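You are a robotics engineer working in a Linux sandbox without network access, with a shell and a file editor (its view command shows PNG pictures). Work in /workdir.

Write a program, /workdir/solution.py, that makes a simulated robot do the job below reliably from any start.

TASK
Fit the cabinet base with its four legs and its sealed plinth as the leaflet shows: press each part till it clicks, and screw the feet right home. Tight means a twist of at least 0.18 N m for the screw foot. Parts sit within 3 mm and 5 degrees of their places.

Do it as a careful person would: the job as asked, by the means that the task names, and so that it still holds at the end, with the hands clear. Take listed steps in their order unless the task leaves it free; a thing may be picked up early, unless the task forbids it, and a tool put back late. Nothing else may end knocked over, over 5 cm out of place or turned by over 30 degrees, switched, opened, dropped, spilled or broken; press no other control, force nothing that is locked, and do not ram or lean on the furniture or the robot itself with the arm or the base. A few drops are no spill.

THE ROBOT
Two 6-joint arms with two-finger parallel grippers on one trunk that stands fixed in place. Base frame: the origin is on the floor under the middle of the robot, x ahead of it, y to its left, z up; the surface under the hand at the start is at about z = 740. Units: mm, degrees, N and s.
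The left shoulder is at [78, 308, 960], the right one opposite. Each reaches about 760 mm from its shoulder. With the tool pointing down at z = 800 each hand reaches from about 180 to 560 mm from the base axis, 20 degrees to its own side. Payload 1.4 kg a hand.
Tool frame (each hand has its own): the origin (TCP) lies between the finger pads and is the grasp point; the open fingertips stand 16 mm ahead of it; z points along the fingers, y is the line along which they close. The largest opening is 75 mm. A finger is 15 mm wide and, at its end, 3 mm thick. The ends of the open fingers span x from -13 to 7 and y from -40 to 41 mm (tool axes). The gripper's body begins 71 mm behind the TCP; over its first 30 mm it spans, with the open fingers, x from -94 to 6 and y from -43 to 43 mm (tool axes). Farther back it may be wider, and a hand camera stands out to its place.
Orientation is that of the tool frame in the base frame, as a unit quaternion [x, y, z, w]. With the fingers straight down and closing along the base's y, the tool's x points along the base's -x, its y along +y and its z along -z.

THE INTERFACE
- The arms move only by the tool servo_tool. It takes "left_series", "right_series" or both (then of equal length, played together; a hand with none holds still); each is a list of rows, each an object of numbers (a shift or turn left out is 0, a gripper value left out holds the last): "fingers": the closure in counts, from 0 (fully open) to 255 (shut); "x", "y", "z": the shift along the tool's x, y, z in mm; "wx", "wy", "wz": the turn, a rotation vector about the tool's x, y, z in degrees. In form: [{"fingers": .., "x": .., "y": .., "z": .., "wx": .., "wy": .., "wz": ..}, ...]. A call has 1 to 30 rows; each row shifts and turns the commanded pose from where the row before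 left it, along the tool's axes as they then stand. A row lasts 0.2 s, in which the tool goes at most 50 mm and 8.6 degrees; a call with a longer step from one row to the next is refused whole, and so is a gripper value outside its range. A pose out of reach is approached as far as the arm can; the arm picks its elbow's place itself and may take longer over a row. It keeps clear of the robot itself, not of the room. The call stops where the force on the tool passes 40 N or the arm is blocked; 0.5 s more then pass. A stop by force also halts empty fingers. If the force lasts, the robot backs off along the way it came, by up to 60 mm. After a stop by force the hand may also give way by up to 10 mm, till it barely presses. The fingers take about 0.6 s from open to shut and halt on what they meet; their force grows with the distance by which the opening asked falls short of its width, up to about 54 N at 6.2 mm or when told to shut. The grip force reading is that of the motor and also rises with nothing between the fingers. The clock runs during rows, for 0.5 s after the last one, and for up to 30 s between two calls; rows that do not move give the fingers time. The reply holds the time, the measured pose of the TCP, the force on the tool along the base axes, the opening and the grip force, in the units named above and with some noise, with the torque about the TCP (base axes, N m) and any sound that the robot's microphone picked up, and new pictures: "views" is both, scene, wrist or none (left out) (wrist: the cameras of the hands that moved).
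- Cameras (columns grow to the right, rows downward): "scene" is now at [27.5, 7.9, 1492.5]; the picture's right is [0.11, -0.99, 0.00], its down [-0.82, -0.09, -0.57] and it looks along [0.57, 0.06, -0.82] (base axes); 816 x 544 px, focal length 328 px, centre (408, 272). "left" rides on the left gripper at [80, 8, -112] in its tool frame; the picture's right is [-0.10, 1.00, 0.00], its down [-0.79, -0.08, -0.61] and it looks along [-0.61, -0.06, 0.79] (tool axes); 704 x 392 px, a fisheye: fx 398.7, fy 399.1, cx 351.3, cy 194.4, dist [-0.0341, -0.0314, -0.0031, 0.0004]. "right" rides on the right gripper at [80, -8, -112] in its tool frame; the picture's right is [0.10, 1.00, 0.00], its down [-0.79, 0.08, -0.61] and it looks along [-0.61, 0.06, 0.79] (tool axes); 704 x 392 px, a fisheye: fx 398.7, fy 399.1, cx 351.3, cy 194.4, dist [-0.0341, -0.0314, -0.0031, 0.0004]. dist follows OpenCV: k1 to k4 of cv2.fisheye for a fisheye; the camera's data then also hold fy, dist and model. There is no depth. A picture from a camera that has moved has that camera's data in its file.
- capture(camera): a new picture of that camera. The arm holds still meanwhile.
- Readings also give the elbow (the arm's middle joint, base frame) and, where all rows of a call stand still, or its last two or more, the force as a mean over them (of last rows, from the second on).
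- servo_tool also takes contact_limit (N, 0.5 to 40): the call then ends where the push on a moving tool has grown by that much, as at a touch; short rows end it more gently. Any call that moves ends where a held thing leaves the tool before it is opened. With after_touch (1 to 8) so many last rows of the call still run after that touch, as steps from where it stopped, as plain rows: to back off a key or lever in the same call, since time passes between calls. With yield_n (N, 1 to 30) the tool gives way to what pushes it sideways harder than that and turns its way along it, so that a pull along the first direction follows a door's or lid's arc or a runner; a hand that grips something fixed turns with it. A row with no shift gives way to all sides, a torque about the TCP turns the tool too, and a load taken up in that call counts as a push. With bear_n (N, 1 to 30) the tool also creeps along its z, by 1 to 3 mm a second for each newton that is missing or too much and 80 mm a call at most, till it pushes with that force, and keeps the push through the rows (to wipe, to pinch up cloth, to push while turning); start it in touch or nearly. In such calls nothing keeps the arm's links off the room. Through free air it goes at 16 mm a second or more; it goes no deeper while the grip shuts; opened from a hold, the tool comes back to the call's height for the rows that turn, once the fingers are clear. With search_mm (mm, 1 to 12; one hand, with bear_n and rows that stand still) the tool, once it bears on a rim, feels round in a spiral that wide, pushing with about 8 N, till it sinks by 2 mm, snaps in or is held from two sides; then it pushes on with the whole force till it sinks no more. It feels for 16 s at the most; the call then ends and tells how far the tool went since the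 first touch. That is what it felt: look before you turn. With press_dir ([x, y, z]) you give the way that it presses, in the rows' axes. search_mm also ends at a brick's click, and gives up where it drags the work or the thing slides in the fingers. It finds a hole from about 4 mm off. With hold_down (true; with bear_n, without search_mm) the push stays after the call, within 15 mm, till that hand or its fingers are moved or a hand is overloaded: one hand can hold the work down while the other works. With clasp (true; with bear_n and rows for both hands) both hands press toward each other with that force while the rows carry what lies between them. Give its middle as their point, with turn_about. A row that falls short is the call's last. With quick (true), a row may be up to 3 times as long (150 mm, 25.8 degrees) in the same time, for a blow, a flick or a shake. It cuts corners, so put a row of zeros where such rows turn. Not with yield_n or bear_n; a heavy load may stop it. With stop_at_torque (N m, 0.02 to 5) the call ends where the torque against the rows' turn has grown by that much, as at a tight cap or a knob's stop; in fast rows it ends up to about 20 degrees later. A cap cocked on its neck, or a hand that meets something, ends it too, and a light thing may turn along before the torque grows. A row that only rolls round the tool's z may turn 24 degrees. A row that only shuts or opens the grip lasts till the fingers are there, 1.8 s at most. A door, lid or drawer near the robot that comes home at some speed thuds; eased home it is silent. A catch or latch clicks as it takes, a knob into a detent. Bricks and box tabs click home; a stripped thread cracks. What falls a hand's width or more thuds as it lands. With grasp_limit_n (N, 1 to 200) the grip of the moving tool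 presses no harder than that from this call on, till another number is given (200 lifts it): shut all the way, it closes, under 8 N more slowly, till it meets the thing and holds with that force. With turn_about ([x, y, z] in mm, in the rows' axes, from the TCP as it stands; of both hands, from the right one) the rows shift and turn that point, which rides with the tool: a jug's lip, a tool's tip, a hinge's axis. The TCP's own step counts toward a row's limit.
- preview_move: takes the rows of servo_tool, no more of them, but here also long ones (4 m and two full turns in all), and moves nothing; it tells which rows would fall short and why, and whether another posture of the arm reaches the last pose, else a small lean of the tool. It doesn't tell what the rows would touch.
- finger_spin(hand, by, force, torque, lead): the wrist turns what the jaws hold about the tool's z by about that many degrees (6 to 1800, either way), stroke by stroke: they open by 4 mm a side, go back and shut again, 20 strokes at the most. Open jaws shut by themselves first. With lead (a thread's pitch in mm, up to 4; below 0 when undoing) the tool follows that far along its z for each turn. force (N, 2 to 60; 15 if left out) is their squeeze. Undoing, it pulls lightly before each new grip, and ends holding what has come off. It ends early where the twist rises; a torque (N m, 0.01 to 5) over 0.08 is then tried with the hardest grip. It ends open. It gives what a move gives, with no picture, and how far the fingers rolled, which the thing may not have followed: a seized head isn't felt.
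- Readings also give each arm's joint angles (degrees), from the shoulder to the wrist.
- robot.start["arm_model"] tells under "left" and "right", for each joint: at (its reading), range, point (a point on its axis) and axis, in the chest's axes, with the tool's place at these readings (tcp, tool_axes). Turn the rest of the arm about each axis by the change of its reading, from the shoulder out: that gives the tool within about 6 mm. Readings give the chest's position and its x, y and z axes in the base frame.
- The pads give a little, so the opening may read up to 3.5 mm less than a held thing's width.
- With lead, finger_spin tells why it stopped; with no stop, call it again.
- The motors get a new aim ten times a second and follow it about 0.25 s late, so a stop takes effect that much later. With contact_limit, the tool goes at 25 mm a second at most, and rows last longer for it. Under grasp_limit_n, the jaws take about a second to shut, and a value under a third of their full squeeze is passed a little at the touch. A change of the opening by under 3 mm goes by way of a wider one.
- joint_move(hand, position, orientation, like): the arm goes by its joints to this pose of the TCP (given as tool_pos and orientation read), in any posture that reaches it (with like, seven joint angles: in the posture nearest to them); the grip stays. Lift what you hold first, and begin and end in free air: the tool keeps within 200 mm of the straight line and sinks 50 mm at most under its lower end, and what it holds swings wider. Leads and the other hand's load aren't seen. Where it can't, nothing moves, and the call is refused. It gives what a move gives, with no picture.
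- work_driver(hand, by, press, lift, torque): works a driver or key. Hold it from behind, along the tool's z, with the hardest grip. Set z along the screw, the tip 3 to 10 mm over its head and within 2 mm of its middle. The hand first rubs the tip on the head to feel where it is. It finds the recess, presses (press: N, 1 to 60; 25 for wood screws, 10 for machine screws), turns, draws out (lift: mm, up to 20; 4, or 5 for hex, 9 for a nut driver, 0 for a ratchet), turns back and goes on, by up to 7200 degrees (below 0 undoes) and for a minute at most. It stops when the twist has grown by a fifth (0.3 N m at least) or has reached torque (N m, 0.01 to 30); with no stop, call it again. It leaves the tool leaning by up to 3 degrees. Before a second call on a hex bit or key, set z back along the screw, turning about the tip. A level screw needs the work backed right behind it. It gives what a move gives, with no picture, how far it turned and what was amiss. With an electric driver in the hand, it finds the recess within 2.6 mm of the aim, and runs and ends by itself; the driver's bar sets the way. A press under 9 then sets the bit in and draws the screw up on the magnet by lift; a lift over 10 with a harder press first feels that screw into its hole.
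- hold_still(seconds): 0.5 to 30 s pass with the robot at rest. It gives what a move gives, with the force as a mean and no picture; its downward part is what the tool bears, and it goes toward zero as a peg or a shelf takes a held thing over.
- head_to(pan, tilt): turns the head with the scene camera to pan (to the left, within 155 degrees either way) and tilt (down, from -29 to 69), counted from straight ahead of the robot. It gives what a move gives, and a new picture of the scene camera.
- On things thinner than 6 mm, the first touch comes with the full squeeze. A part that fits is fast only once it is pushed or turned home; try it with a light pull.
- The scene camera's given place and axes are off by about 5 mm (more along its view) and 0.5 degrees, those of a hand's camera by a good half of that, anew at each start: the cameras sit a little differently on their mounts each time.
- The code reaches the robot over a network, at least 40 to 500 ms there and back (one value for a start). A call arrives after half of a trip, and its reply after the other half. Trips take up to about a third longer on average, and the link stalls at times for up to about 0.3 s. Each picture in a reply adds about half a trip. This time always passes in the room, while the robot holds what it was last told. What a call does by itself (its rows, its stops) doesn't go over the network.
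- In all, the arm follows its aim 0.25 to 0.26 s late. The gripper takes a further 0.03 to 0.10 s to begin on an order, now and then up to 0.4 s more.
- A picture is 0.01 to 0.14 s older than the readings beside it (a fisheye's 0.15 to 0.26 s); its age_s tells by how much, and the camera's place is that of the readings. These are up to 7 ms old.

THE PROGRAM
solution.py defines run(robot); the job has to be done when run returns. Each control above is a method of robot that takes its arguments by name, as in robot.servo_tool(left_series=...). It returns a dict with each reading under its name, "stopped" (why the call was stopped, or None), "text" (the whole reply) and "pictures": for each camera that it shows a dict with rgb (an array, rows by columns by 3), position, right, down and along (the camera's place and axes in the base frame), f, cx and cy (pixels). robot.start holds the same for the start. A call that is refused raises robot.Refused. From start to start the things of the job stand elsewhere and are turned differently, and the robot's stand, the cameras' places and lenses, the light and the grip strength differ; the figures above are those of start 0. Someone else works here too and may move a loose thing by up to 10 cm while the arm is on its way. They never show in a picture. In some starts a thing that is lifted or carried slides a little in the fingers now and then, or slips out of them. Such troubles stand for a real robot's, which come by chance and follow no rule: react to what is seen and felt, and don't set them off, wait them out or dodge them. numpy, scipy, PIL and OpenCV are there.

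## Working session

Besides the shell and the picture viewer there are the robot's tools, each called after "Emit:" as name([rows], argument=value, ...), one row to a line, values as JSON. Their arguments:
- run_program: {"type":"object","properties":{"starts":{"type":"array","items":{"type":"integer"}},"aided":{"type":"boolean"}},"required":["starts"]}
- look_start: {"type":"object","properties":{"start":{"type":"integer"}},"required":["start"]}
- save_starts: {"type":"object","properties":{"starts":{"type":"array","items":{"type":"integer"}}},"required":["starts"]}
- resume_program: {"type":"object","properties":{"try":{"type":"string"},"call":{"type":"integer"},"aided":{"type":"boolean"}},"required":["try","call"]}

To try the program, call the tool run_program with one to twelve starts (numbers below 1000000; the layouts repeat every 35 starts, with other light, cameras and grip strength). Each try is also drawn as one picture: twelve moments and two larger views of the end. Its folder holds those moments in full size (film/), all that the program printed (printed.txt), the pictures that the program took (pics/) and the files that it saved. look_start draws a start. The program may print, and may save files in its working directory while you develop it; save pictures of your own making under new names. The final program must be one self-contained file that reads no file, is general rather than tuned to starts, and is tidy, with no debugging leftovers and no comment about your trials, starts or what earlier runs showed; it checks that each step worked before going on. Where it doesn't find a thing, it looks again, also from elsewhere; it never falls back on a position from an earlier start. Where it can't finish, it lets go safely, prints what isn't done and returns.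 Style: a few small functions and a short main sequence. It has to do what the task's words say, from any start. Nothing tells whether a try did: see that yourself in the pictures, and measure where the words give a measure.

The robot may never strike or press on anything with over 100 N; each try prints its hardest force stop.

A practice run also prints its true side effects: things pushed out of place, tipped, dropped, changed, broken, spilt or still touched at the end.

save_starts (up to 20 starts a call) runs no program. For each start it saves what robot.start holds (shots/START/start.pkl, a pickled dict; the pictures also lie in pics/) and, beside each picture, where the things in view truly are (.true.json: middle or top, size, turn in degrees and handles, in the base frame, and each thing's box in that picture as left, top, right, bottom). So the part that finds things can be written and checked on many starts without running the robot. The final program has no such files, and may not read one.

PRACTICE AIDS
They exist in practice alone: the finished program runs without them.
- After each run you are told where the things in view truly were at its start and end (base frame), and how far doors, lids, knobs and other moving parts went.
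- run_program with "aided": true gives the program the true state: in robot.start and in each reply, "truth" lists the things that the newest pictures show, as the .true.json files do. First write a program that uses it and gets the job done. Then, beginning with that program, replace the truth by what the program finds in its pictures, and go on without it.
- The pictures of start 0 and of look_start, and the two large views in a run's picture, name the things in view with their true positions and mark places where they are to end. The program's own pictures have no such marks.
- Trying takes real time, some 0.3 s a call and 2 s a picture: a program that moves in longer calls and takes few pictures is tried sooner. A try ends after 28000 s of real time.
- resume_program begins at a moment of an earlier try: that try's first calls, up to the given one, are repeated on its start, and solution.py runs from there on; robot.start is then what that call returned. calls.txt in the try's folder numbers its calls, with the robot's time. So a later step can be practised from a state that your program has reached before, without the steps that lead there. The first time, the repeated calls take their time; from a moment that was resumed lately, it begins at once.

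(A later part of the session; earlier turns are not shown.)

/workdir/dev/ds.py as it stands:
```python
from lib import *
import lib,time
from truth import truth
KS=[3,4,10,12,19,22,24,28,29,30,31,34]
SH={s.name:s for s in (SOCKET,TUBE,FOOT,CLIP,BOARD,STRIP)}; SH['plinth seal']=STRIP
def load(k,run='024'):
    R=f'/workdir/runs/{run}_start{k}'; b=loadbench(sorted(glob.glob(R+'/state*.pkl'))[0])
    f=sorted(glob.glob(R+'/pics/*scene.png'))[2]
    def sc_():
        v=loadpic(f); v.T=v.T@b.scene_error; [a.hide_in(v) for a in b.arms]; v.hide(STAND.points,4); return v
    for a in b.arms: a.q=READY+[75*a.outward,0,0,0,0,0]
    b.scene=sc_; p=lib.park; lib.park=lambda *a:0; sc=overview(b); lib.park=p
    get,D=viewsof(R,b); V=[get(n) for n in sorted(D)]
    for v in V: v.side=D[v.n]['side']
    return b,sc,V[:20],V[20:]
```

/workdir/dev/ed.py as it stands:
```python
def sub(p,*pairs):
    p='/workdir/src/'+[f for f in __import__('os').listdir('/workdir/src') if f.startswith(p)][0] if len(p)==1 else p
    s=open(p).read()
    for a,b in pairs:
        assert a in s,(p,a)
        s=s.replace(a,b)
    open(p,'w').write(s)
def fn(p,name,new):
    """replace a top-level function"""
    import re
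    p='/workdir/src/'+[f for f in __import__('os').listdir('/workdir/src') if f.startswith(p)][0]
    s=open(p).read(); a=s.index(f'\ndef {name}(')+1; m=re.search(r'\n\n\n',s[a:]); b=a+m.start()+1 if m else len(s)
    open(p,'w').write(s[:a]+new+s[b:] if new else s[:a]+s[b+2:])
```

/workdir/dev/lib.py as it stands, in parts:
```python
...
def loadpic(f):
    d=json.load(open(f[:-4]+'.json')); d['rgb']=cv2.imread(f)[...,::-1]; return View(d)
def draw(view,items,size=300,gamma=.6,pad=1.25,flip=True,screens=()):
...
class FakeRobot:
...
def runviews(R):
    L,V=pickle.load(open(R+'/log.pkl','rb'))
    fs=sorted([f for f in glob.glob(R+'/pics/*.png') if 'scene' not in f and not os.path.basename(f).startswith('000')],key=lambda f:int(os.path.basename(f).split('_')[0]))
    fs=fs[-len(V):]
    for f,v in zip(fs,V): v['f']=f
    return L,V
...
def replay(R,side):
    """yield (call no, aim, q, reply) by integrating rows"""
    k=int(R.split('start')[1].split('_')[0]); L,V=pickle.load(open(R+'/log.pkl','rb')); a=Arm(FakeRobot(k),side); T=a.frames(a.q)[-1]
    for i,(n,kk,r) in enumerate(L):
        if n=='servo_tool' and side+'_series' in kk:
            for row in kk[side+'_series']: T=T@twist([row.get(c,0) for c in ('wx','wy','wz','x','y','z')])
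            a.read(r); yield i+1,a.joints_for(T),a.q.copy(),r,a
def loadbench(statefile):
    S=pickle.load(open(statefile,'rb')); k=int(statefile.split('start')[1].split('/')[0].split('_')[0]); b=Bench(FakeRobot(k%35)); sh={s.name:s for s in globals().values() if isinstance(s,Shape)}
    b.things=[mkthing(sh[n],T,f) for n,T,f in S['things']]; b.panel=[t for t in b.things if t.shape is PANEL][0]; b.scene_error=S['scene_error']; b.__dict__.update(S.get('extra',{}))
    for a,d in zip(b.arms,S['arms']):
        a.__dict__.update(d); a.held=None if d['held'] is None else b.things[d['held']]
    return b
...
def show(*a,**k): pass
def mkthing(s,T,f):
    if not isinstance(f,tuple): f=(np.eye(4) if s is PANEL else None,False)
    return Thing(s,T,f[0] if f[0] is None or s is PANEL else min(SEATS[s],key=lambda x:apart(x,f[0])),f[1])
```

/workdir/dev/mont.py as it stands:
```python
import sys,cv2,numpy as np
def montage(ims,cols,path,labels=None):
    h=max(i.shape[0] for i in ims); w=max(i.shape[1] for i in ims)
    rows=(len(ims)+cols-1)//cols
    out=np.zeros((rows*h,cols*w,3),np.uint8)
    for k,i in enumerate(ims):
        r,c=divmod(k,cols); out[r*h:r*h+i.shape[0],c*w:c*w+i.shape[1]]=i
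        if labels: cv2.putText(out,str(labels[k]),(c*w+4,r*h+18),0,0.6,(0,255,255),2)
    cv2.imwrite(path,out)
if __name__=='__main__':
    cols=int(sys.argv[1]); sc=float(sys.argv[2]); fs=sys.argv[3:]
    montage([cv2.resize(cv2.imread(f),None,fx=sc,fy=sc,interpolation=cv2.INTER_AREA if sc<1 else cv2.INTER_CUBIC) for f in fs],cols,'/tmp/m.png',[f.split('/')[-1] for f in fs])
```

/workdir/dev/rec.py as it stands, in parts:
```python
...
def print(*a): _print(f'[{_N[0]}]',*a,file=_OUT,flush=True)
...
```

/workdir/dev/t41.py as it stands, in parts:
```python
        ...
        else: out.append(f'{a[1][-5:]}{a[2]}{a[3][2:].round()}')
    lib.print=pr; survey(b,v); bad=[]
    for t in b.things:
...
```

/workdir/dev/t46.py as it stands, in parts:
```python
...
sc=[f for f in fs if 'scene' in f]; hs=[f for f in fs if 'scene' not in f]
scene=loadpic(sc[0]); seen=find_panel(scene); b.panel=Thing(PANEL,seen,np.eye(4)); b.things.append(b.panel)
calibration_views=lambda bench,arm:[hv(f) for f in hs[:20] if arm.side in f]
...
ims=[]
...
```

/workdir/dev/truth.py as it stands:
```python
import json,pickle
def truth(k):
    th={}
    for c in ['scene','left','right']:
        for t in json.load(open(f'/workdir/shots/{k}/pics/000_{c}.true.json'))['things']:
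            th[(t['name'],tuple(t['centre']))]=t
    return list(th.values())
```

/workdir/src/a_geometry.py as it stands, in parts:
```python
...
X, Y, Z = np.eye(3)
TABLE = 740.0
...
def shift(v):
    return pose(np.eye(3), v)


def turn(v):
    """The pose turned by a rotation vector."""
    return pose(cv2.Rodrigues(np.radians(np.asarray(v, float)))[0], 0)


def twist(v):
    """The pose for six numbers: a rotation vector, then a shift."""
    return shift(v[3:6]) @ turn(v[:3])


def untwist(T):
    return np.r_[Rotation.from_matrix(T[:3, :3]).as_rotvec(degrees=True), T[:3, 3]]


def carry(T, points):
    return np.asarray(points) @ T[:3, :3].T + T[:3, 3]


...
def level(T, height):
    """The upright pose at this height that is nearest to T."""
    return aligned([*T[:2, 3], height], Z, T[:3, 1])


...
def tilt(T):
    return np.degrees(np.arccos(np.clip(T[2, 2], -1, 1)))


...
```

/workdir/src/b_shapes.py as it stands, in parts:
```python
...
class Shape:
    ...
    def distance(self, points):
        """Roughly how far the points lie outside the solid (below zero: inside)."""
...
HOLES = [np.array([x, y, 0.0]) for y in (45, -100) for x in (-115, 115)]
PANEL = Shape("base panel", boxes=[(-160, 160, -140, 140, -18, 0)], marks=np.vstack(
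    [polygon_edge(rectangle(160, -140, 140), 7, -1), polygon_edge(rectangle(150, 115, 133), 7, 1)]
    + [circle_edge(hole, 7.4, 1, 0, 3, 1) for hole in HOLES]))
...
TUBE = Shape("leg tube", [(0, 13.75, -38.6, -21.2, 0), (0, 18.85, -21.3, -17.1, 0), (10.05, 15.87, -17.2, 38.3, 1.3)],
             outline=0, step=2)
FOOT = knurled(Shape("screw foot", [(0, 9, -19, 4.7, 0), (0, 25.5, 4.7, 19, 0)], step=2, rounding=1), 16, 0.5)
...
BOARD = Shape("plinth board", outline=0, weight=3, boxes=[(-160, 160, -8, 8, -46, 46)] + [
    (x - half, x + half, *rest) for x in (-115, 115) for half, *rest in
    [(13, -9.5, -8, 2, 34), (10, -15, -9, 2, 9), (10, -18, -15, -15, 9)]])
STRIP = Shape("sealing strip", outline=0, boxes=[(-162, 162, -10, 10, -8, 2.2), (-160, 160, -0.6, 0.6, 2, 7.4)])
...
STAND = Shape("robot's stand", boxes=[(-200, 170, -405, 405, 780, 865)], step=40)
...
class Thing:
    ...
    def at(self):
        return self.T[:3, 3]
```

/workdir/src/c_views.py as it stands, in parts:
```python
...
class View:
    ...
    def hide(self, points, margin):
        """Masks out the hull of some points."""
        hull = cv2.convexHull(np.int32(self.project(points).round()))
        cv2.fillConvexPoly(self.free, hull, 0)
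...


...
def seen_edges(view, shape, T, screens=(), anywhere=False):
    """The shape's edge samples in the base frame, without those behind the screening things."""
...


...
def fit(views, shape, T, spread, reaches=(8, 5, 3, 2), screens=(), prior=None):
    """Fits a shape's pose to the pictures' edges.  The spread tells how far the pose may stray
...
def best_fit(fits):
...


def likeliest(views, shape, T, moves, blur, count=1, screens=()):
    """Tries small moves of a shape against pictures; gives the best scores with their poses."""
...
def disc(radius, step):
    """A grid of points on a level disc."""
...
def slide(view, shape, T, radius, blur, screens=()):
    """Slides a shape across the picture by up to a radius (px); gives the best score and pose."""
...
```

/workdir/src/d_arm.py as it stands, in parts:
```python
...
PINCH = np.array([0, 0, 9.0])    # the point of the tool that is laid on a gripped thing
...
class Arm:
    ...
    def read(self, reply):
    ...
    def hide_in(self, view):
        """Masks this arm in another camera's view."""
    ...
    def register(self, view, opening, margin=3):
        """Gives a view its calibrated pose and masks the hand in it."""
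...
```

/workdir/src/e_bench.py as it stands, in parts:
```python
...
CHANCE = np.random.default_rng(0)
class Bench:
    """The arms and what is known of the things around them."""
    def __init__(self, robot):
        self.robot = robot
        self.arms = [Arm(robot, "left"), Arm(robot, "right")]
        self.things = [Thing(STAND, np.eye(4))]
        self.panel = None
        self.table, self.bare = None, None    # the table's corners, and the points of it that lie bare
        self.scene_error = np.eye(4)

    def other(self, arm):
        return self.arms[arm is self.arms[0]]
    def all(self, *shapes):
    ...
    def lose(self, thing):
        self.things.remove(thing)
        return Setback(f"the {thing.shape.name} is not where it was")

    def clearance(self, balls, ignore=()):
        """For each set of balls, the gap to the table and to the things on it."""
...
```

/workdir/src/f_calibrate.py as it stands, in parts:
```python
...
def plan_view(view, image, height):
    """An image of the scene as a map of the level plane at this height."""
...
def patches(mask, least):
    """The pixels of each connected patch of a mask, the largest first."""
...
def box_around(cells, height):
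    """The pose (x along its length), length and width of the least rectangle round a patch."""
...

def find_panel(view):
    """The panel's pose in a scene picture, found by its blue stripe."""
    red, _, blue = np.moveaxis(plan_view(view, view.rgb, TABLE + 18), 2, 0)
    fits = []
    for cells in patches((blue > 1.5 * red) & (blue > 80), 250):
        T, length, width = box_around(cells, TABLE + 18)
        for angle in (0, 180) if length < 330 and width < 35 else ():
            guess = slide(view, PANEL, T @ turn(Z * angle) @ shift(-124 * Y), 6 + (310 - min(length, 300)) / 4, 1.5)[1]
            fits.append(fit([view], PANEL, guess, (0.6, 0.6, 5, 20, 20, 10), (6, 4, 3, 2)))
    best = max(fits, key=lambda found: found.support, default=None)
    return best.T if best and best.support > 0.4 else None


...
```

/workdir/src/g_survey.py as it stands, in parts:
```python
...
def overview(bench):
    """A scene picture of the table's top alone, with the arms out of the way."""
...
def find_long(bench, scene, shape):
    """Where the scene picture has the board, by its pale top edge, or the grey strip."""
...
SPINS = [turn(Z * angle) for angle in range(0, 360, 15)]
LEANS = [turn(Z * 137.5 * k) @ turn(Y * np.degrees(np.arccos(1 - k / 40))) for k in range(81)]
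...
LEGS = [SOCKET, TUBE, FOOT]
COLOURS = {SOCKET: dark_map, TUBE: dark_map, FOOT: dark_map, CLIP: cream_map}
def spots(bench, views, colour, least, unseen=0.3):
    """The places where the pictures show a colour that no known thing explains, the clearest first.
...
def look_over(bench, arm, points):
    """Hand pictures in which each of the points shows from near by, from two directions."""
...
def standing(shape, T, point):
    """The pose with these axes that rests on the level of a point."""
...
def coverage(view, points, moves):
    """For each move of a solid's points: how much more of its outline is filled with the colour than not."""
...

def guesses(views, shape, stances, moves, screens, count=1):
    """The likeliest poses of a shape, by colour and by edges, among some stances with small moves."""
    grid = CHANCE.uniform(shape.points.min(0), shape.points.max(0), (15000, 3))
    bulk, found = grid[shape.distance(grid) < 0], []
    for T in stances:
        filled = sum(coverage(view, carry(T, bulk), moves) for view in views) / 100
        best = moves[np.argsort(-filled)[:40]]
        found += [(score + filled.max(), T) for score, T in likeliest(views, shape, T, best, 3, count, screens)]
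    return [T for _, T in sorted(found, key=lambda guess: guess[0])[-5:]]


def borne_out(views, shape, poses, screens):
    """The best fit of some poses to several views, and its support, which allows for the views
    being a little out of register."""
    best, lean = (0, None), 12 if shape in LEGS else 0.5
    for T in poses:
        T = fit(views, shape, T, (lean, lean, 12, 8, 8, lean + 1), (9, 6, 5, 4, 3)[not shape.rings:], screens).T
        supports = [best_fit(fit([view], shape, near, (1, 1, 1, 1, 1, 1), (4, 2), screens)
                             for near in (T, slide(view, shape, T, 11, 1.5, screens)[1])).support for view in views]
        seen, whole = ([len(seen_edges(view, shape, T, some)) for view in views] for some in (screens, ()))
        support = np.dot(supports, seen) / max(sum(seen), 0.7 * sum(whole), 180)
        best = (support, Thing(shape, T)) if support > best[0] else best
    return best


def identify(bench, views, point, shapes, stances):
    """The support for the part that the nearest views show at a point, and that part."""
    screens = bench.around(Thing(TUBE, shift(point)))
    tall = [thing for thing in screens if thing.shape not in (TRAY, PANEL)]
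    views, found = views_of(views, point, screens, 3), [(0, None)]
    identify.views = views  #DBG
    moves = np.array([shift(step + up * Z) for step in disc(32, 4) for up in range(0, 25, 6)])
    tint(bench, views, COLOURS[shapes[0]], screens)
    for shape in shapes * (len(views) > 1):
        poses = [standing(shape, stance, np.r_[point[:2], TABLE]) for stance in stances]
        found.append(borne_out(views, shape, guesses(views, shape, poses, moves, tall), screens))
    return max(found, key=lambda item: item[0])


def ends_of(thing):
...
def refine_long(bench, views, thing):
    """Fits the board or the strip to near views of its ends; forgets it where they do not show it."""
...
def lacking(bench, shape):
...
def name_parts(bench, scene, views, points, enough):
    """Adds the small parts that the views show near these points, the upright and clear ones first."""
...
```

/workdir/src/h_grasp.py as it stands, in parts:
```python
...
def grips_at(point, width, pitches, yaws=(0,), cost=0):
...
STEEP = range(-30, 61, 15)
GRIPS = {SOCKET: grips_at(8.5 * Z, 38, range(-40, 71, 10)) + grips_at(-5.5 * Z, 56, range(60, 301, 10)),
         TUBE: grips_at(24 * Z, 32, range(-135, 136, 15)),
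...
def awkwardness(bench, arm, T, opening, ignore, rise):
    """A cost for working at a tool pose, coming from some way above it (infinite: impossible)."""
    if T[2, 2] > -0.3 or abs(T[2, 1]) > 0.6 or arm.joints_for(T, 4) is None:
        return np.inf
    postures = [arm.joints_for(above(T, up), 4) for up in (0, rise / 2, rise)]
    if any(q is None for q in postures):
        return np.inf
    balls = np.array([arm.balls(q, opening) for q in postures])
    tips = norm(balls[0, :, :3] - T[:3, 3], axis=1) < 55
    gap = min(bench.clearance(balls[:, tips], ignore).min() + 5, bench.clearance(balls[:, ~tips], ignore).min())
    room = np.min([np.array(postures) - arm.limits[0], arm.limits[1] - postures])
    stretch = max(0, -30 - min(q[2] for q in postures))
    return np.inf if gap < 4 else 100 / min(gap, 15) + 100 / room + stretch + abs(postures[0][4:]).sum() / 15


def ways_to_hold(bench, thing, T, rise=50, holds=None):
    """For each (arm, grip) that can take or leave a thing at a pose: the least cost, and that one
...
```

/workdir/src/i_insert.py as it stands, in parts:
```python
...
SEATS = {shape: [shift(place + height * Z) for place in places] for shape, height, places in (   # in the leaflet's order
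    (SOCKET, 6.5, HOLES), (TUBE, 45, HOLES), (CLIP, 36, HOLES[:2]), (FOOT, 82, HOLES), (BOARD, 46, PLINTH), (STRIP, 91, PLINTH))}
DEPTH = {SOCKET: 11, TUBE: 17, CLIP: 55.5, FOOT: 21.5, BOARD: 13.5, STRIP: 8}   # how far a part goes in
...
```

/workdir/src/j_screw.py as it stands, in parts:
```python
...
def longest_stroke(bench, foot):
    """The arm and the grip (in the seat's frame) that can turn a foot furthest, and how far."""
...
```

View /tmp/m.png

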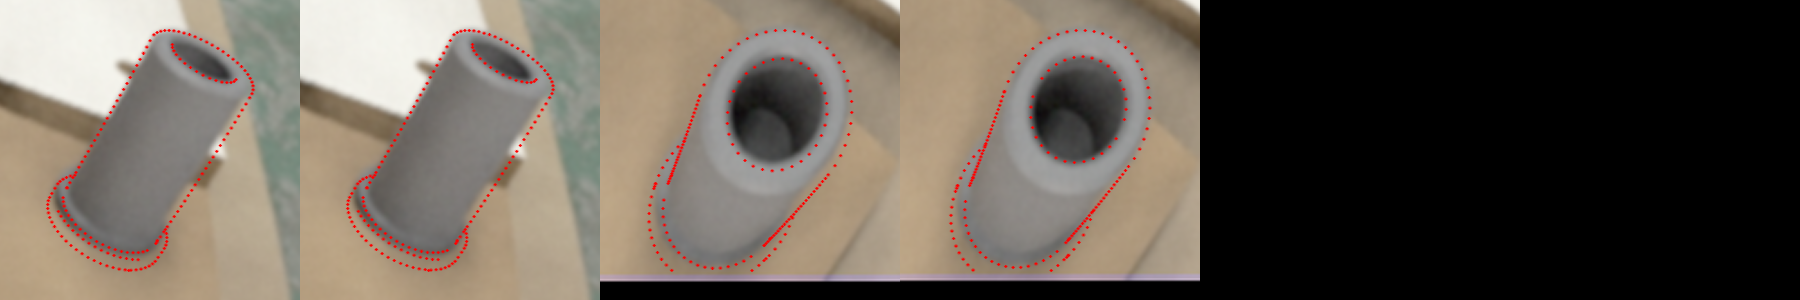

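```bash
cd /workdir; cat > /tmp/e1.py <<'E'
import sys; sys.path.insert(0,'dev')
from ed import *
sub('g',("supports = [best_fit(fit([view], shape, near, (1, 1, 1, 1, 1, 1), (4, 2), screens)\n                             for near in (T, slide(view, shape, T, 11, 1.5, screens)[1])).support for view in views]",
"supports = [fit([view], shape, T, (1, 1, 1, 6, 6, 6), (8, 5, 3, 2), screens).support for view in views]"))
E
python3 /tmp/e1.py; cat >> dev/t46.py <<'E'
T=shift([331.5,177.5,786]); ims=[]
for v in identify.views:
    f=fit([v],TUBE,slide(v,TUBE,T,11,1.5,sc_)[1],(1,1,1,4,4,4),(5,3,2),sc_); print(f.support,f.T[:3,3]); ims.append(draw(v,[(TUBE,f.T)],screens=sc_))
print([(o.shape.name,untwist(o.T)) for o in sc_]); montage(ims,6,'/tmp/m.png')
V=identify.views;moves = np.array([shift(step + up * Z) for step in disc(32, 4) for up in range(0, 25, 6)])
print([g[:3,3] for g in guesses(V,TUBE,[standing(TUBE,np.eye(4),np.array([334,181,740.]))],moves,[],5)])
E
python3 dev/t46.py | cut -c1-250
```

```text
calib [1.61 1.46 2.27 2.05 1.56 1.47 1.6  0.78 2.17 1.41 1.54 2.1  1.18 1.66 0.59 1.27 2.03 1.33 1.53 0.99] [  0.     0.   -85.92 426.86 -46.37 758.  ]
0.40562477787200146 [333.39 186.56 793.33] 2.2500105395497565
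0.7559358520819052 [411.15 177.56 789.69] 0.9730722727645668

[  2.89  39.17  -7.96  75.75 -30.37  68.2 ] 0.44087240573354575 [333.54 186.24 793.11] 0.45712852779334906 [333.34 186.09 793.  ] 256.0883097783821 0.7222846374353665 [-0.47  0.03 -0.07  1.31 -3.36  1.53]
[-22.41  27.68   6.8   48.94  26.05   3.86] 0.3960449731966505 [332.49 181.53 794.4 ] 0.5346403809098599 [332.92 180.09 789.21] 194.90918439933776 0.7900420911905577 [-0.12 -0.08 -0.1   0.57  0.65  1.12]
[[420.0, -44.0, 749.0], [325.0, 180.0, 786.0], [308.0, -284.0, 786.0], [405.0, 180.0, 786.0], [388.0, -277.0, 786.0]]
0.7037006942291701 [330.14 173.82 788.52]
0.6909308624777036 [334.22 176.65 785.76]
[("robot's stand", array([0., 0., 0., 0., 0., 0.])), ('base panel', array([  0.  ,   0.  , -85.92, 426.86, -46.37, 758.  ])), ('tray', array([ -0.01,  -0.02,  -0.61, 449.77, 221.09, 765.  ])), ('leaflet', array([  -0.  ,   -0.  ,  -94.69,  701.  , -1
[array([330. , 177. , 784.6]), array([330. , 177. , 790.6]), array([334. , 181. , 790.6]), array([330. , 181. , 790.6]), array([334. , 185. , 790.6])]
```

```bash
cd /workdir; cat > /tmp/e1.py <<'E'
import sys; sys.path.insert(0,'dev')
from ed import *
fn('g','borne_out','''def borne_out(views, shape, poses, screens):
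    """The best fit of some poses to several views, and its support, which allows for the views
    being a little out of register.  The last pose is the likeliest."""
    best, lean = (0, None), 12 if shape in LEGS else 0.5
    for T, reaches in [(T, (9, 6, 5, 4, 3)[not shape.rings:]) for T in poses] + [(poses[-1], (3, 3))]:
        T = fit(views, shape, T, (lean, lean, 12, 8, 8, lean + 1), reaches, screens).T
        supports = [fit([view], shape, slide(view, shape, T, 7, 1.5, screens)[1], (1, 1, 1, 2, 2, 2), (4, 2), screens).support
                    for view in views]
        seen, whole = ([len(seen_edges(view, shape, T, some)) for view in views] for some in (screens, ()))
        support = np.dot(supports, seen) / max(sum(seen), 0.7 * sum(whole), 180)
        best = (support, Thing(shape, T)) if support > best[0] + 0.01 else best
    return best
''')
fn('g','survey','''def suspects(bench, views, least, unseen):
    colours = {colour: 0 for shape, colour in COLOURS.items() if lacking(bench, shape)}
    return [point for colour in colours for point in spots(bench, views, colour, least, unseen)]


def search(bench, scene, views, points, enough):
    """Adds near views of some points, and of the long parts if they are lacking; notes what these show."""
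    long = [Thing(shape, find_long(bench, scene, shape)) for shape in (BOARD, STRIP) if lacking(bench, shape)]
    bench.things += long
    points = [end for thing in long for end in ends_of(thing)] + points()
    for arm in bench.arms:
        views += look_over(bench, arm, [point for point in points if point[1] * arm.outward > 0])
    for thing in long:
        refine_long(bench, views, thing)
    if points:
        name_parts(bench, scene, views, np.array(points), enough)


def survey(bench):
    """Looks for the parts whose places are not known, in likely places first and then in hidden ones."""
    scene, views = overview(bench), []
    search(bench, scene, views, lambda: suspects(bench, [scene], 0.55, 0.3), 0.57)
    search(bench, scene, views, lambda: suspects(bench, [scene], 0.36, 0.3), 0.49)
    hidden = sorted(suspects(bench, [scene, *views], 0.33, 1), key=lambda point: norm(point - bench.lost_at))
    for k in range(0, len(hidden), 12):
        if any(lacking(bench, shape) for shape in COLOURS):
            search(bench, scene, views, lambda: hidden[k:k + 12], 0.45)
''')
sub('e',("        self.scene_error = np.eye(4)\n","        self.scene_error = np.eye(4)\n        self.lost_at = TABLE * Z + 400 * X    # where a thing was last missed\n"),
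("        self.things.remove(thing)\n","        self.things.remove(thing)\n        self.lost_at = thing.at\n"))
E
python3 /tmp/e1.py; python3 dev/t46.py | cut -c1-250 | sed -n 2,3p; sed -i 's/survey(b,v)/lib.overview=lambda b:v; survey(b)/' dev/t41.py; cd dev; (python3 t41.py 3 4 10 12 19 22 > /tmp/o1 2>&1 & python3 t41.py 24 28 29 30 31 34 > /tmp/o2 2>&1; wait); cat /tmp/o1 /tmp/o2 | sed 's/  */ /g' | cut -c1-420
```

```text
0.42725453049850504 [333.39 186.56 793.33] 2.2500105395497565
0.7565450094497591 [411.15 177.56 789.69] 0.9730722727645668
3 33 board0.72[-179. 381. -461. 790.] strip0.65[ 1. 338. 360. 751.] f0.89 f0.85 f0.8 t0.8 f0.78 t0.78 t0.77 t0.75 s0.73 t0.73 s0.65/9 f0.46x c0.72 c0.72 c0.37x s0.73/31 s0.58/117 BAD [] MISSED []
4 46 board0.71[ 11. 401. -641. 787.] strip0.54[ -1. 358. 304. 750.] f0.89 t0.84 t0.83 s0.76 f0.75 t0.74 t0.72 f0.71 s0.65/10 s0.61x s0.43/12x c0.83 c0.83 s0.62 s0.43/12x s0.73/26 f0.53/52x f0.53/52 BAD [] MISSED []
10 94 board0.76[-180. 354. -462. 795.] strip0.62[ 20. 412. 386. 750.] t0.87 f0.87/7 f0.84 t0.83 f0.78/7 f0.77 t0.76 t0.73 s0.71 s0.56/15x s0.51/17x t0.51x c0.79 c0.77 c0.42x s0.51/17x s0.65/54 s0.63/27 s0.37/90x BAD [] MISSED [('leg socket', [201.0, -216.0, 758.0], 16)]
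12 109 board0.78[ -17. 371. -446. 793.] strip0.42[ -7. 376. 409. 747.] f0.88 f0.87 t0.84 f0.83 f0.8 t0.79 s0.76 t0.73 s0.73 s0.67 t0.65 c0.83 c0.83 BAD [] MISSED [('leg socket', [396.0, 372.0, 768.0], 91)]
19 27 board0.81[ 160. 449. -463. 793.] strip0.63[ 1. 398. 406. 748.] f0.89 f0.85 f0.83 t0.83 t0.81 f0.79 s0.76 t0.74 s0.72 t0.72 s0.68 t0.68 t0.46/7x c0.82 c0.81 s0.74/179 BAD [] MISSED []
22 195 board0.74[ -11. 423. -506. 791.] strip0.61[ 1. 384. 312. 751.] f0.87 t0.83 f0.8/7 f0.79 s0.75 t0.73 t0.73 s0.64 f0.4/17x t0.37x c0.8 c0.7 f0.4/17x s0.72 f0.7/50 t0.55/92x t0.49/93x s0.44/34x s0.37/21x t0.55/92 t0.49/93x s0.44/34x s0.37/21x s0.44/34x BAD [] MISSED [('leg socket', [335.0, 275.0, 760.0], 32)]
24 24 board0.7[ 171. 314. -480. 792.] strip0.59[ 10. 439. 403. 748.] f0.86 f0.85 t0.83 t0.81 t0.8 f0.76 s0.75 s0.75/11 s0.74/10 f0.7 s0.7 t0.68 c0.79 c0.66 c0.47x c0.45x c0.43x c0.4x BAD [] MISSED []
28 122 board0.84[ 175. 460. -411. 791.] strip0.47[ -1. 422. 403. 750.] f0.9 f0.87 f0.84 f0.83 t0.76 s0.75 t0.73 t0.61x s0.52x s0.52x s0.5/21x f0.41x c0.8 c0.77 t0.61 s0.52x s0.52x s0.5/21x t0.68/63 s0.64/28 s0.58 s0.51/15x s0.49/25x t0.43/83x s0.49/25x BAD [] MISSED [('leg socket', [312.0, 380.0, 758.0], 27)]
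29 22 board0.77[ -13. 504. -514. 786.] strip0.7[ 11. 470. 454. 749.] f0.84 t0.83 f0.81 s0.81 t0.81 t0.81 f0.8/7 t0.75 f0.75 s0.74 s0.69 t0.65 c0.81 c0.77 s0.66/178 BAD [] MISSED []
30 23 board0.68[-180. 438. -664. 792.] strip0.66[ 4. 423. 251. 750.] f0.88 f0.82 f0.78 t0.76 t0.74 t0.73 t0.73 f0.71 s0.7 s0.63/24 s0.59/22x s0.54/7x c0.75 c0.73 s0.59/22 s0.54/7x s0.64/7 BAD [('leg socket', array([-1., -0., 2.]), 22, 27, -4.0)] MISSED []
31 35 board0.7[ -4. 430. -487. 785.] strip0.66[ -0. 386. 413. 748.] f0.86 f0.86 f0.85 t0.82 t0.78 s0.76 s0.75 s0.73 s0.72/10 t0.66 t0.6x f0.37/9x c0.81 c0.76 t0.6 f0.37/9x f0.57/49 BAD [] MISSED []
34 51 board0.76[ 179. 359. -555. 792.] strip0.51[ 12. 385. 355. 748.] f0.87 f0.83 s0.82 f0.8 t0.79 f0.78 t0.75 t0.73 s0.68 s0.68 s0.55x t0.42x c0.8 c0.76 c0.42x s0.55x t0.62/93 s0.56x s0.55x s0.55x s0.56 BAD [('leg socket', array([-1., -0., 4.]), 2, 8, 138.0)] MISSED []
```

```bash
cd /workdir; cat > dev/t48.py <<'E'
from ds import *
sh={s.name:s for s in list(globals().values()) if isinstance(s,Shape)}
mode=sys.argv[1]; res=[]; t00=time.time()
for k in map(int,sys.argv[2:]):
    if k==9:
        th,tb,bare,vs,ar,se=pickle.load(open('/tmp/s9.pkl','rb')); b=Bench(FakeRobot(9)); b.table,b.bare=tb,bare; V=[]
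        for a,(e,m) in zip(b.arms,ar): a.errors,a.mount=e,m
        for f,q in vs: v=loadpic('/workdir/'+f); v.q=q; V.append(b.arms['right' in f].register(v,75))
    else: b,v,C,V=load(k); th=pickle.load(open(f'/tmp/things{k}.pkl','rb'))
    A=[mkthing(sh[n],T,False) for n,T in th]; b.panel=[t for t in A if t.shape is PANEL][0]
    off=b.panel.at-[t['centre'] for t in truth(k) if 'panel' in t['name']][0]-9*Z; rng=np.random.default_rng(k); out=[]
    for t in truth(k):
        if t['name'] in SH and SH[t['name']] in LEGS and (t['tilt']>13)==(mode=='h'):
            c=t['centre']+off; b.things=[o for o in A if not o.shape.rings or mode=='h' and norm(o.at-c)>20]
            for rep in range(2 if mode=='h' else 1):
                s,g=identify(b,V,np.r_[c[:2]+rng.normal(0,8,2),768],LEGS,LEANS if mode=='h' else SPINS[:1])
                ok=g and g.shape.name==t['name'] and norm(g.at-c)<12 and abs(g.at[2]-c[2])<5 and abs(tilt(g.T)-t['tilt'])<6
                res.append((bool(ok),s))
                if mode=='h' or not ok or s<.66: out.append(f"{t['name'].split()[1][0]}{t['tilt']}:{s:.2f}"+('' if ok else f"X({g and g.shape.name[4]},{g and round(tilt(g.T))},{g and (g.at-c).round()})"))
    print(k,*out)
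r=np.array(res); print('n',len(r),'ok',r[:,0].sum(),'ok>.62',(r[:,0]*(r[:,1]>.62)).sum(),'ok>.57',(r[:,0]*(r[:,1]>.57)).sum(),'mean',r[:,1].mean().round(3),'time',round(time.time()-t00))
E
cat > dev/t48.sh <<'E'
cd /workdir/dev; K="3 4 9 10 12 19 22 24 28 29 30 31 34"; (python3 t48.py h $K > /tmp/o1 2>&1 & python3 t48.py u $K > /tmp/o2 2>&1; wait); cat /tmp/o1 /tmp/o2 | sed 's/  */ /g' | grep -v -E '^[0-9]+$' | cut -c1-300
E
bash dev/t48.sh
```

```text
3 s115:0.58 s115:0.58 s32:0.73 s32:0.76
4 f52:0.53 f52:0.41X(w,36,[ 5. 1. -9.]) s27:0.73 s27:0.73
9 s27:0.67 s27:0.59 s27:0.35X(w,45,[ 8. -2. -6.]) s27:0.32X(s,7,[ 4. -0. 1.]) s32:0.70 s32:0.70
10 s27:0.69 s27:0.69 s54:0.65 s54:0.65 s16:0.00X(None,None,None) s16:0.00X(None,None,None)
12 s91:0.00X(None,None,None) s91:0.00X(None,None,None)
19 s180:0.75 s180:0.74
22 s32:0.54 s32:0.50 t93:0.55 t93:0.48 f52:0.67 f52:0.69
28 s27:0.46 s27:0.46 t63:0.65 t63:0.56 s27:0.64 s27:0.64
29 s180:0.66 s180:0.66
30 s27:0.64 s27:0.64 s27:0.64 s27:0.63
31 f51:0.57 f51:0.58
34 t93:0.62 t93:0.62
n 46 ok 39.0 ok>.62 24.0 ok>.57 31.0 mean 0.558 time 507
4 s9:0.65 s0:0.60
9 s0:0.59 t0:0.58X(t,1,[-1. 3. -9.]) t0:0.57
10 f0:0.60
12 s0:0.65
22 s0:0.64 t0:0.69X(t,2,[-4. 2. -6.])
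24 s0:0.58
28 s0:0.58 t0:0.57
30 s9:0.54 t0:0.00X(None,None,None)
31 t0:0.60
34 s8:0.56
n 133 ok 130.0 ok>.62 120.0 ok>.57 127.0 mean 0.759 time 85
```

```bash
cd /workdir; cat > /tmp/e1.py <<'E'
import sys; sys.path.insert(0,'dev')
from ed import *
fn('g','guesses','''def guesses(views, shape, stances, moves, screens, count=1):
    """The likeliest poses of a shape, by colour and by edges, among some stances with small moves."""
    grid = CHANCE.uniform(shape.points.min(0), shape.points.max(0), (15000, 3))
    bulk, found = grid[shape.distance(grid) < 0], []
    fillings = [sum(coverage(view, carry(T, bulk), moves) for view in views) / 100 for T in stances]
    for filled, T in sorted(zip(fillings, stances), key=lambda pair: pair[0].max())[-30:]:
        best = moves[np.argsort(-filled)[:40]]
        found += [(score + filled.max(), T) for score, T in likeliest(views, shape, T, best, 3, count, screens)]
    return [T for _, T in sorted(found, key=lambda guess: -guess[0])[:6]]
''')
fn('g','borne_out','''def agree(views, shape, T, screens):
    """Fits a pose to views that are a little out of register: to each by itself, and then to the fits."""
    lean, scatter = 8 if shape in LEGS else 0.5, np.diag([0.4, 0.4, 0.4, 2, 2, 2]) ** 2
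    for reaches in (7, 5, 3), (4, 3, 2):
        starts = [slide(view, shape, T, 2 * reaches[0], 2, screens)[1] for view in views]
        fits = [fit([view], shape, start, (lean, lean, 8, 6, 6, 6), reaches, screens, T) for view, start in zip(views, starts)]
        weights = [inv(inv(found.information) + scatter) * (found.support + 0.01) ** 2 for found in fits]
        T = T @ twist(solve(sum(weights), sum(weight @ untwist(inv(T) @ found.T) for weight, found in zip(weights, fits))))
    return T


def borne_out(views, shape, poses, screens):
    """The best fit of some poses to several views, and its support."""
    best = 0, None
    for k, T in enumerate(poses):
        if k == 0 or 0.05 * k + 0.18 < best[0] < 0.7:
            T = agree(views, shape, T, screens)
            supports = [fit([view], shape, slide(view, shape, T, 7, 1.5, screens)[1], (1, 1, 1, 2, 2, 2), (4, 2), screens).support
                        for view in views]
            seen, whole = ([len(seen_edges(view, shape, T, some)) for view in views] for some in (screens, ()))
            support = np.dot(supports, seen) / max(sum(seen), 0.7 * sum(whole), 180)
            best = (support, Thing(shape, T)) if support > best[0] else best
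    return best
''')
sub('g',("guesses(views, shape, poses, moves, tall)","guesses(views, shape, poses, moves, tall, 1 + 5 // len(poses))"),("hidden[k:k + 12], 0.45","hidden[k:k + 12], 0.43"))
E
python3 /tmp/e1.py; bash dev/t48.sh
```

```text
3 s115:0.60 s115:0.61 s32:0.75 s32:0.74
4 f52:0.53 f52:0.54 s27:0.73 s27:0.73
9 s27:0.60 s27:0.60 s27:0.44X(s,16,[ 2. -2. 3.]) s27:0.42X(s,15,[ 3. -2. 3.]) s32:0.70 s32:0.71
10 s27:0.68 s27:0.65 s54:0.65 s54:0.66 s16:0.00X(None,None,None) s16:0.00X(None,None,None)
12 s91:0.00X(None,None,None) s91:0.00X(None,None,None)
19 s180:0.74 s180:0.73
22 s32:0.56 s32:0.58 t93:0.53 t93:0.46X(t,89,[ 2. -0. -6.]) f52:0.68 f52:0.69
28 s27:0.49 s27:0.49 t63:0.71 t63:0.65 s27:0.65 s27:0.65
29 s180:0.65 s180:0.65
30 s27:0.65 s27:0.65 s27:0.64 s27:0.62
31 f51:0.57 f51:0.59
34 t93:0.63 t93:0.62
n 46 ok 39.0 ok>.62 25.0 ok>.57 33.0 mean 0.571 time 487
4 s9:0.65 s0:0.62
9 s0:0.66X(s,1,[ 4. -3. 6.]) t0:0.57
12 s0:0.63
22 s0:0.64
28 s0:0.58
30 s9:0.65 t0:0.00X(None,None,None)
34 s8:0.61X(w,10,[ 1. -1. -4.])
n 133 ok 130.0 ok>.62 127.0 ok>.57 129.0 mean 0.774 time 173
```

```bash
cd /workdir; cat > /tmp/e1.py <<'E'
import sys; sys.path.insert(0,'dev')
from ed import *
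fn('f','find_panel','''def find_panel(view):
    """The panel's pose in a scene picture, found by what shows of its blue stripe."""
    red, _, blue = np.moveaxis(plan_view(view, view.rgb, TABLE + 18), 2, 0)
    stripes = [box_around(cells, TABLE + 18) for cells in patches((blue > 1.5 * red) & (blue > 80), 150)]
    poses = [T @ turn(Z * angle) @ shift((x, -124, 0)) for T, length, width in stripes if length < 330 and width < 35
             for angle in (0, 180) for x in range(-120, 121, 20) if abs(x) < 170 - length / 2]
    poses = sorted((slide(view, PANEL, T, 7, 1.5) for T in poses), key=lambda guess: guess[0])[-6:]
    fits = [fit([view], PANEL, T, (0.6, 0.6, 5, 20, 20, 10), (6, 4, 3, 2)) for _, T in poses]
    return best_fit(fits).T if fits and best_fit(fits).support > 0.4 else None
''')
E
python3 /tmp/e1.py; cat > dev/t49.py <<'E'
from lib import *
import time
for k in map(int,sys.argv[1:]):
    R=f'/workdir/runs/025_start{k}'; L,_=pickle.load(open(R+'/log.pkl','rb')); ns=[n for n,(f,a,r) in enumerate(L,1) if f=='capture' and a['camera']=='scene']; fs=sorted(glob.glob(R+'/pics/*scene.png'))[1:]; out=[]; t0=time.time()
    for sf in sorted(glob.glob(R+'/state*.pkl')):
        n=int(sf[-8:-4]); m=max(x for x in ns if x<=n); b=loadbench(sf); v=loadpic(fs[ns.index(m)]); v.T=v.T@b.scene_error
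        r=[r for f,a,r in L[:m] if f=='servo_tool'][-1]
        for a in b.arms: a.read(r); a.hide_in(v)
        v.hide(STAND.points,4); b0=loadbench(sorted(glob.glob(R+'/state*.pkl'))[0]); s=find_panel(v); sc=[t for t in b.things if t.home]
        F=lambda T: fit([v],PANEL,T,(.3,.3,2,3,3,1),(3,2)).support
        out.append('None' if s is None else f'{norm(carry(s,HOLES)-carry(b0.panel.T,HOLES),axis=1).max():.0f}/{F(b0.panel.T)*100:.0f}/{F(level(s,758))*100:.0f}')
    print(k,*out,round(time.time()-t0))
E
python3 dev/t49.py 1 3 5 7 8 11 14 16 19 22
```

```text
1 0/91/91 1/88/88 1/84/84 1/84/84 1/78/78 1
3 1/87/87 5/79/79 1/82/82 5/82/82 None 3/73/73 3/75/75 4/72/72 3/69/69 3/74/74 3/74/75 1
5 0/89/89 2/87/87 2/83/83 3/85/85 2/79/79 1/75/75 1/67/67 1/77/77 1/77/77 0/76/76 1/76/76 1/76/76 1/76/76 2
7 0/82/82 2/80/80 2/80/80 1/74/73 2/74/74 0/73/73 2/72/72 1/74/73 1/72/72 2/71/71 2/72/72 1
8 0/90/90 None None 2/69/69 1/78/78 0/78/78 2/80/80 1/81/81 0/83/83 1/81/81 2/78/78 2/82/82 1
11 0/86/86 8/73/72 1/77/77 2/80/80 3/68/68 1/70/70 1/74/74 None 2/73/73 1/77/77 1/77/77 1/76/76 2/76/76 2
14 1/91/91 1/91/91 1/91/91 1/91/91 1/90/89 1/82/82 0/64/64 0/80/80 2/72/72 0/74/74 2/75/75 2/68/68 2/75/76 2/77/77 2
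16 0/89/89 1/85/85 2/84/84 1/83/83 0/78/78 0/74/74 1/78/78 0/77/77 1/75/75 1/76/76 0/77/77 1
19 0/88/88 2/84/84 2/82/82 2/83/83 2/78/78 2/74/74 2/74/74 1/77/77 1/78/78 2/77/77 1/77/77 2/77/77 2
22 0/89/89 1/86/86 0/89/89 1/76/76 0/81/81 1/74/74 0/76/76 0/80/80 0/79/79 0/79/79 0/79/79 0/79/79 2
```

```bash
cd /workdir; grep -h "plan .*pitch [456]" runs/025_*/log.txt | cut -c1-100; cat > /tmp/e1.py <<'E'
import sys; sys.path.insert(0,'dev')
from ed import *
sub('h',('''    return np.inf if gap < 4 else 100 / min(gap, 15) + 100 / room + stretch + abs(postures[0][4:]).sum() / 15
''','''    sight = np.linspace(carry(T, arm.mount[:3, 3]), carry(T, 28 * X) - 30 * Z, 14)[:10]
    blind = bench.clearance(np.c_[sight, [4] * 10], ignore) < 0
    return 100 / min(gap, 15) + 100 / room + stretch + abs(postures[0][4:]).sum() / 15 + 40 * blind
'''),('''    room = np.min([np.array(postures)''','''    if gap < 4:
        return np.inf
    room = np.min([np.array(postures)'''),("grips_at(8.5 * Z, 38","grips_at(9.5 * Z, 38"))
E
python3 /tmp/e1.py; cat > dev/t50.py <<'E'
from ds import *
for k in map(int,sys.argv[1:]):
    b=Bench(FakeRobot(k)); p=[t for t in truth(k) if 'panel' in t['name']][0]; b.panel=Thing(PANEL,shift(p['centre']+9*Z+5*X)@turn(Z*p['yaw']),np.eye(4)); b.things.append(b.panel); out=[]
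    for shape,seats in SEATS.items():
        out.append(shape.name.split()[1][:2])
        for seat in seats: b.things.append(Thing(shape,b.panel.T@seat,seat,True))
        for t in b.all(shape):
            w=ways_to_hold(b,t,t.T,DEPTH[shape]+25); pit=lambda h:round(np.degrees(np.arctan2(-h[1].T[2,0],-h[1].T[2,2])))
            if not w: out.append('NONE'); continue
            h=min(w,key=lambda h:w[h][0]); out.append(f'{w[h][0]:.0f}p{pit(h)}'+(f'!{min(map(pit,w))}' if min(map(pit,w))>20 else '')+(f's{longest_stroke(b,t)[2]:.0f}' if shape is FOOT else ''))
    print(k,*out)
E
cd dev; (python3 t50.py 0 4 6 13 25 27 28 > /tmp/o1 2>&1 & python3 t50.py 14 23 30 11 20 21 33 > /tmp/o2 2>&1; wait); cat /tmp/o1 /tmp/o2
```

```text
[126] plan leg socket left [-115.   45.] pitch 40 [-5.8  0.  15.4] 38
[199] plan leg tube right [115.  45.] pitch 45 [-6.4  0.  30.4] 32
[217] plan leg socket right [-115.   45.] pitch 50 [-6.9  0.  14.3] 38
[209] plan leg tube left [115.  45.] pitch 45 [-6.4  0.  30.4] 32
[336] plan leg tube right [-115.   45.] pitch 60 [-7.8  0.  28.5] 32
[100] plan leg socket left [115.  45.] pitch 50 [-6.9  0.  14.3] 38
[304] plan leg tube right [-115.   45.] pitch 45 [-6.4  0.  30.4] 32
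0 so 11p0 63p40!40 10p0 27p50!40 tu 13p15 20p45!45 11p0 20p45!45 cl 15p15 36p45!45 fo 13p10s230 21p50!40s70 13p0s230 21p50!40s80 bo 19p20 st 22p20
4 so 18p30 13p10 11p0 10p0 tu 16p30 13p15 13p15 10p0 cl 22p45 14p15 fo 18p30s75 14p10s230 13p10s230 11p0s240 bo 43p40 st 39p-20
6 so 16p20 16p20 10p0 10p0 tu 17p30 17p30 11p0 11p0 cl 22p45 22p45 fo 16p20s145 17p30s135 12p0s230 12p0s230 bo NONE st 101p70!60
13 so 18p20 16p20 10p0 11p0 tu 17p30 17p30 11p0 12p0 cl 23p45!30 23p45!30 fo 17p30s105 17p30s115 13p10s230 13p10s230 bo NONE st 92p60!50
25 so 13p10 73p50!40 10p0 23p40!30 tu 13p15 23p60!45 11p0 20p45 cl 16p15 45p45!45 fo 14p10s230 23p60!50s60 12p10s230 21p50s80 bo 19p30 st 27p20
27 so 15p20 13p10 10p0 10p0 tu 16p30 13p15 11p0 10p0 cl 23p45 14p15 fo 16p30s135 14p20s202 13p0s230 11p0s242 bo 53p40 st 56p-30
28 so 22p30 10p0 18p30 10p0 tu 20p45 11p0 20p30 11p0 cl 23p45!30 13p0 fo 19p40s90 13p10s230 19p40s100 12p0s230 bo 15p10 st 15p10
14 so 11p0 10p0 11p0 16p-20 tu 13p0 10p0 10p0 17p-15 cl 15p15 10p0 fo 13p10s230 11p0s240 11p0s230 13p0s50 bo 14p0 st 15p0
23 so 10p0 11p0 15p20 16p20 tu 11p0 12p0 14p15 16p30 cl 11p0 13p0 fo 12p0s230 13p10s230 15p20s162 17p30s115 bo 13p0 st 14p0
30 so 13p10 11p0 10p0 9p0 tu 13p15 13p15 10p0 10p0 cl 13p15 14p15 fo 14p10s230 13p10s230 11p0s242 11p0s242 bo 21p0 st 26p0
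11 so 11p0 10p0 15p-10 11p0 tu 12p0 10p0 10p0 11p0 cl 14p0 11p0 fo 13p10s230 11p0s232 12p0s230 11p0s242 bo 15p0 st 16p0
20 so 13p10 11p0 10p0 10p0 tu 14p15 13p0 10p0 10p0 cl 14p15 13p15 fo 15p20s202 13p10s230 11p0s242 11p0s242 bo 23p30 st 37p20
21 so 13p10 11p0 10p0 9p0 tu 13p15 12p0 10p0 10p0 cl 14p15 12p0 fo 14p20s212 13p10s230 11p0s242 10p0s242 bo 23p30 st 28p20
33 so 11p0 11p0 10p0 10p0 tu 13p15 13p0 10p0 10p0 cl 14p15 13p15 fo 13p10s230 13p10s230 11p0s240 11p0s242 bo 23p30 st 38p20
```

```bash
cd /workdir; cat > dev/t51.py <<'E'
from ds import *
P=[(k,[t for t in truth(k) if 'panel' in t['name']][0]) for k in range(35)]
print([(k,*map(int,p['centre'][:2]),int(p['yaw'])) for k,p in sorted(P,key=lambda kp:-kp[1]['centre'][0])[:16]])
for k in map(int,sys.argv[1:]):
  p=P[k][1]; print(k,end=' ')
  for d in ((0,0,0),(-20,0,0),(-40,0,0),(-35,-20,0),(-35,20,0),(-40,0,10),(-40,0,-10),(0,0,15),(0,0,-15),(-80,0,0)):
    b=Bench(FakeRobot(k)); b.panel=Thing(PANEL,shift(p['centre']+9*Z+8*X+[*d[:2],0])@turn(Z*(p['yaw']+d[2])),np.eye(4)); b.things.append(b.panel); out=[]
    for shape,seats in SEATS.items():
        for seat in seats: b.things.append(Thing(shape,b.panel.T@seat,seat,True))
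        for t in b.all(shape)*(not shape.rings):
            w=ways_to_hold(b,t,t.T,DEPTH[shape]+25); pit=lambda h:round(np.degrees(np.arctan2(-h[1].T[2,0],-h[1].T[2,2])))
            if not w: out.append('-'); continue
            h=min(w,key=lambda h:w[h][0]); out.append(f'{h[0].side[0]}{w[h][0]:.0f}p{pit(h)}x{carry(h[1].T,PINCH)[0]:.0f}')
    print(str(d).replace(' ',''),*out,end=' | ')
  print()
E
cd dev; python3 t51.py 6 13 4 27
```

```text
[(25, 517, -25, -1), (13, 504, 50, -99), (0, 502, -48, 11), (6, 477, 3, -90), (28, 463, -6, -180), (4, 461, -109, -95), (27, 455, -50, -90), (29, 436, 5, -93), (30, 432, -265, -89), (5, 426, 54, -83), (7, 426, -96, -90), (23, 422, -43, 90), (9, 420, -44, -86), (16, 420, -64, -91), (31, 420, -10, -89), (20, 412, -43, -95)]
6 (0,0,0) - r102p70x-40 | (-20,0,0) l61p50x-40 l89p60x-40 | (-40,0,0) l48p40x-40 l58p-20x40 | (-35,-20,0) r49p40x40 r57p-20x40 | (-35,20,0) l48p40x-40 l55p-20x40 | (-40,0,10) l35p40x-40 l56p20x-80 | (-40,0,-10) r35p40x40 r57p20x-80 | (0,0,15) l38p40x-40 l78p50x-40 | (0,0,-15) r38p40x40 r78p50x-40 | (-80,0,0) l32p30x0 l46p-20x40 | 
13 (0,0,0) - r94p60x-40 | (-20,0,0) r59p50x40 r84p60x-40 | (-40,0,0) r46p50x40 r80p50x-40 | (-35,-20,0) r47p50x40 r81p50x-40 | (-35,20,0) r52p50x40 r84p60x-40 | (-40,0,10) l60p50x-40 l64p-30x0 | (-40,0,-10) r33p40x40 r73p40x-40 | (0,0,15) - l102p70x-40 | (0,0,-15) r43p40x40 r77p50x-40 | (-80,0,0) r34p40x40 l51p-20x0 | 
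4 (0,0,0) r45p40x40 r41p-20x0 | (-20,0,0) r32p30x0 r29p-20x0 | (-40,0,0) r24p30x0 r28p-10x0 | (-35,-20,0) r24p30x0 r25p-10x0 | (-35,20,0) r25p30x0 r31p-20x0 | (-40,0,10) r30p-10x0 r28p-20x0 | (-40,0,-10) r20p20x0 r22p20x0 | (0,0,15) l53p50x-40 l83p60x-40 | (0,0,-15) r23p30x0 r38p20x-40 | (-80,0,0) r18p10x0 r19p10x0 | 
27 (0,0,0) r56p40x40 r59p-30x0 | (-20,0,0) r41p40x40 r42p-20x0 | (-40,0,0) r32p30x0 r31p-20x0 | (-35,-20,0) r31p30x0 r29p-20x0 | (-35,20,0) r37p40x40 r40p-20x40 | (-40,0,10) l34p40x-40 r43p-20x0 | (-40,0,-10) r22p30x0 r33p20x-40 | (0,0,15) l34p40x-40 l75p40x-40 | (0,0,-15) r33p30x40 r49p20x-80 | (-80,0,0) r21p20x0 r22p20x0 | 
```

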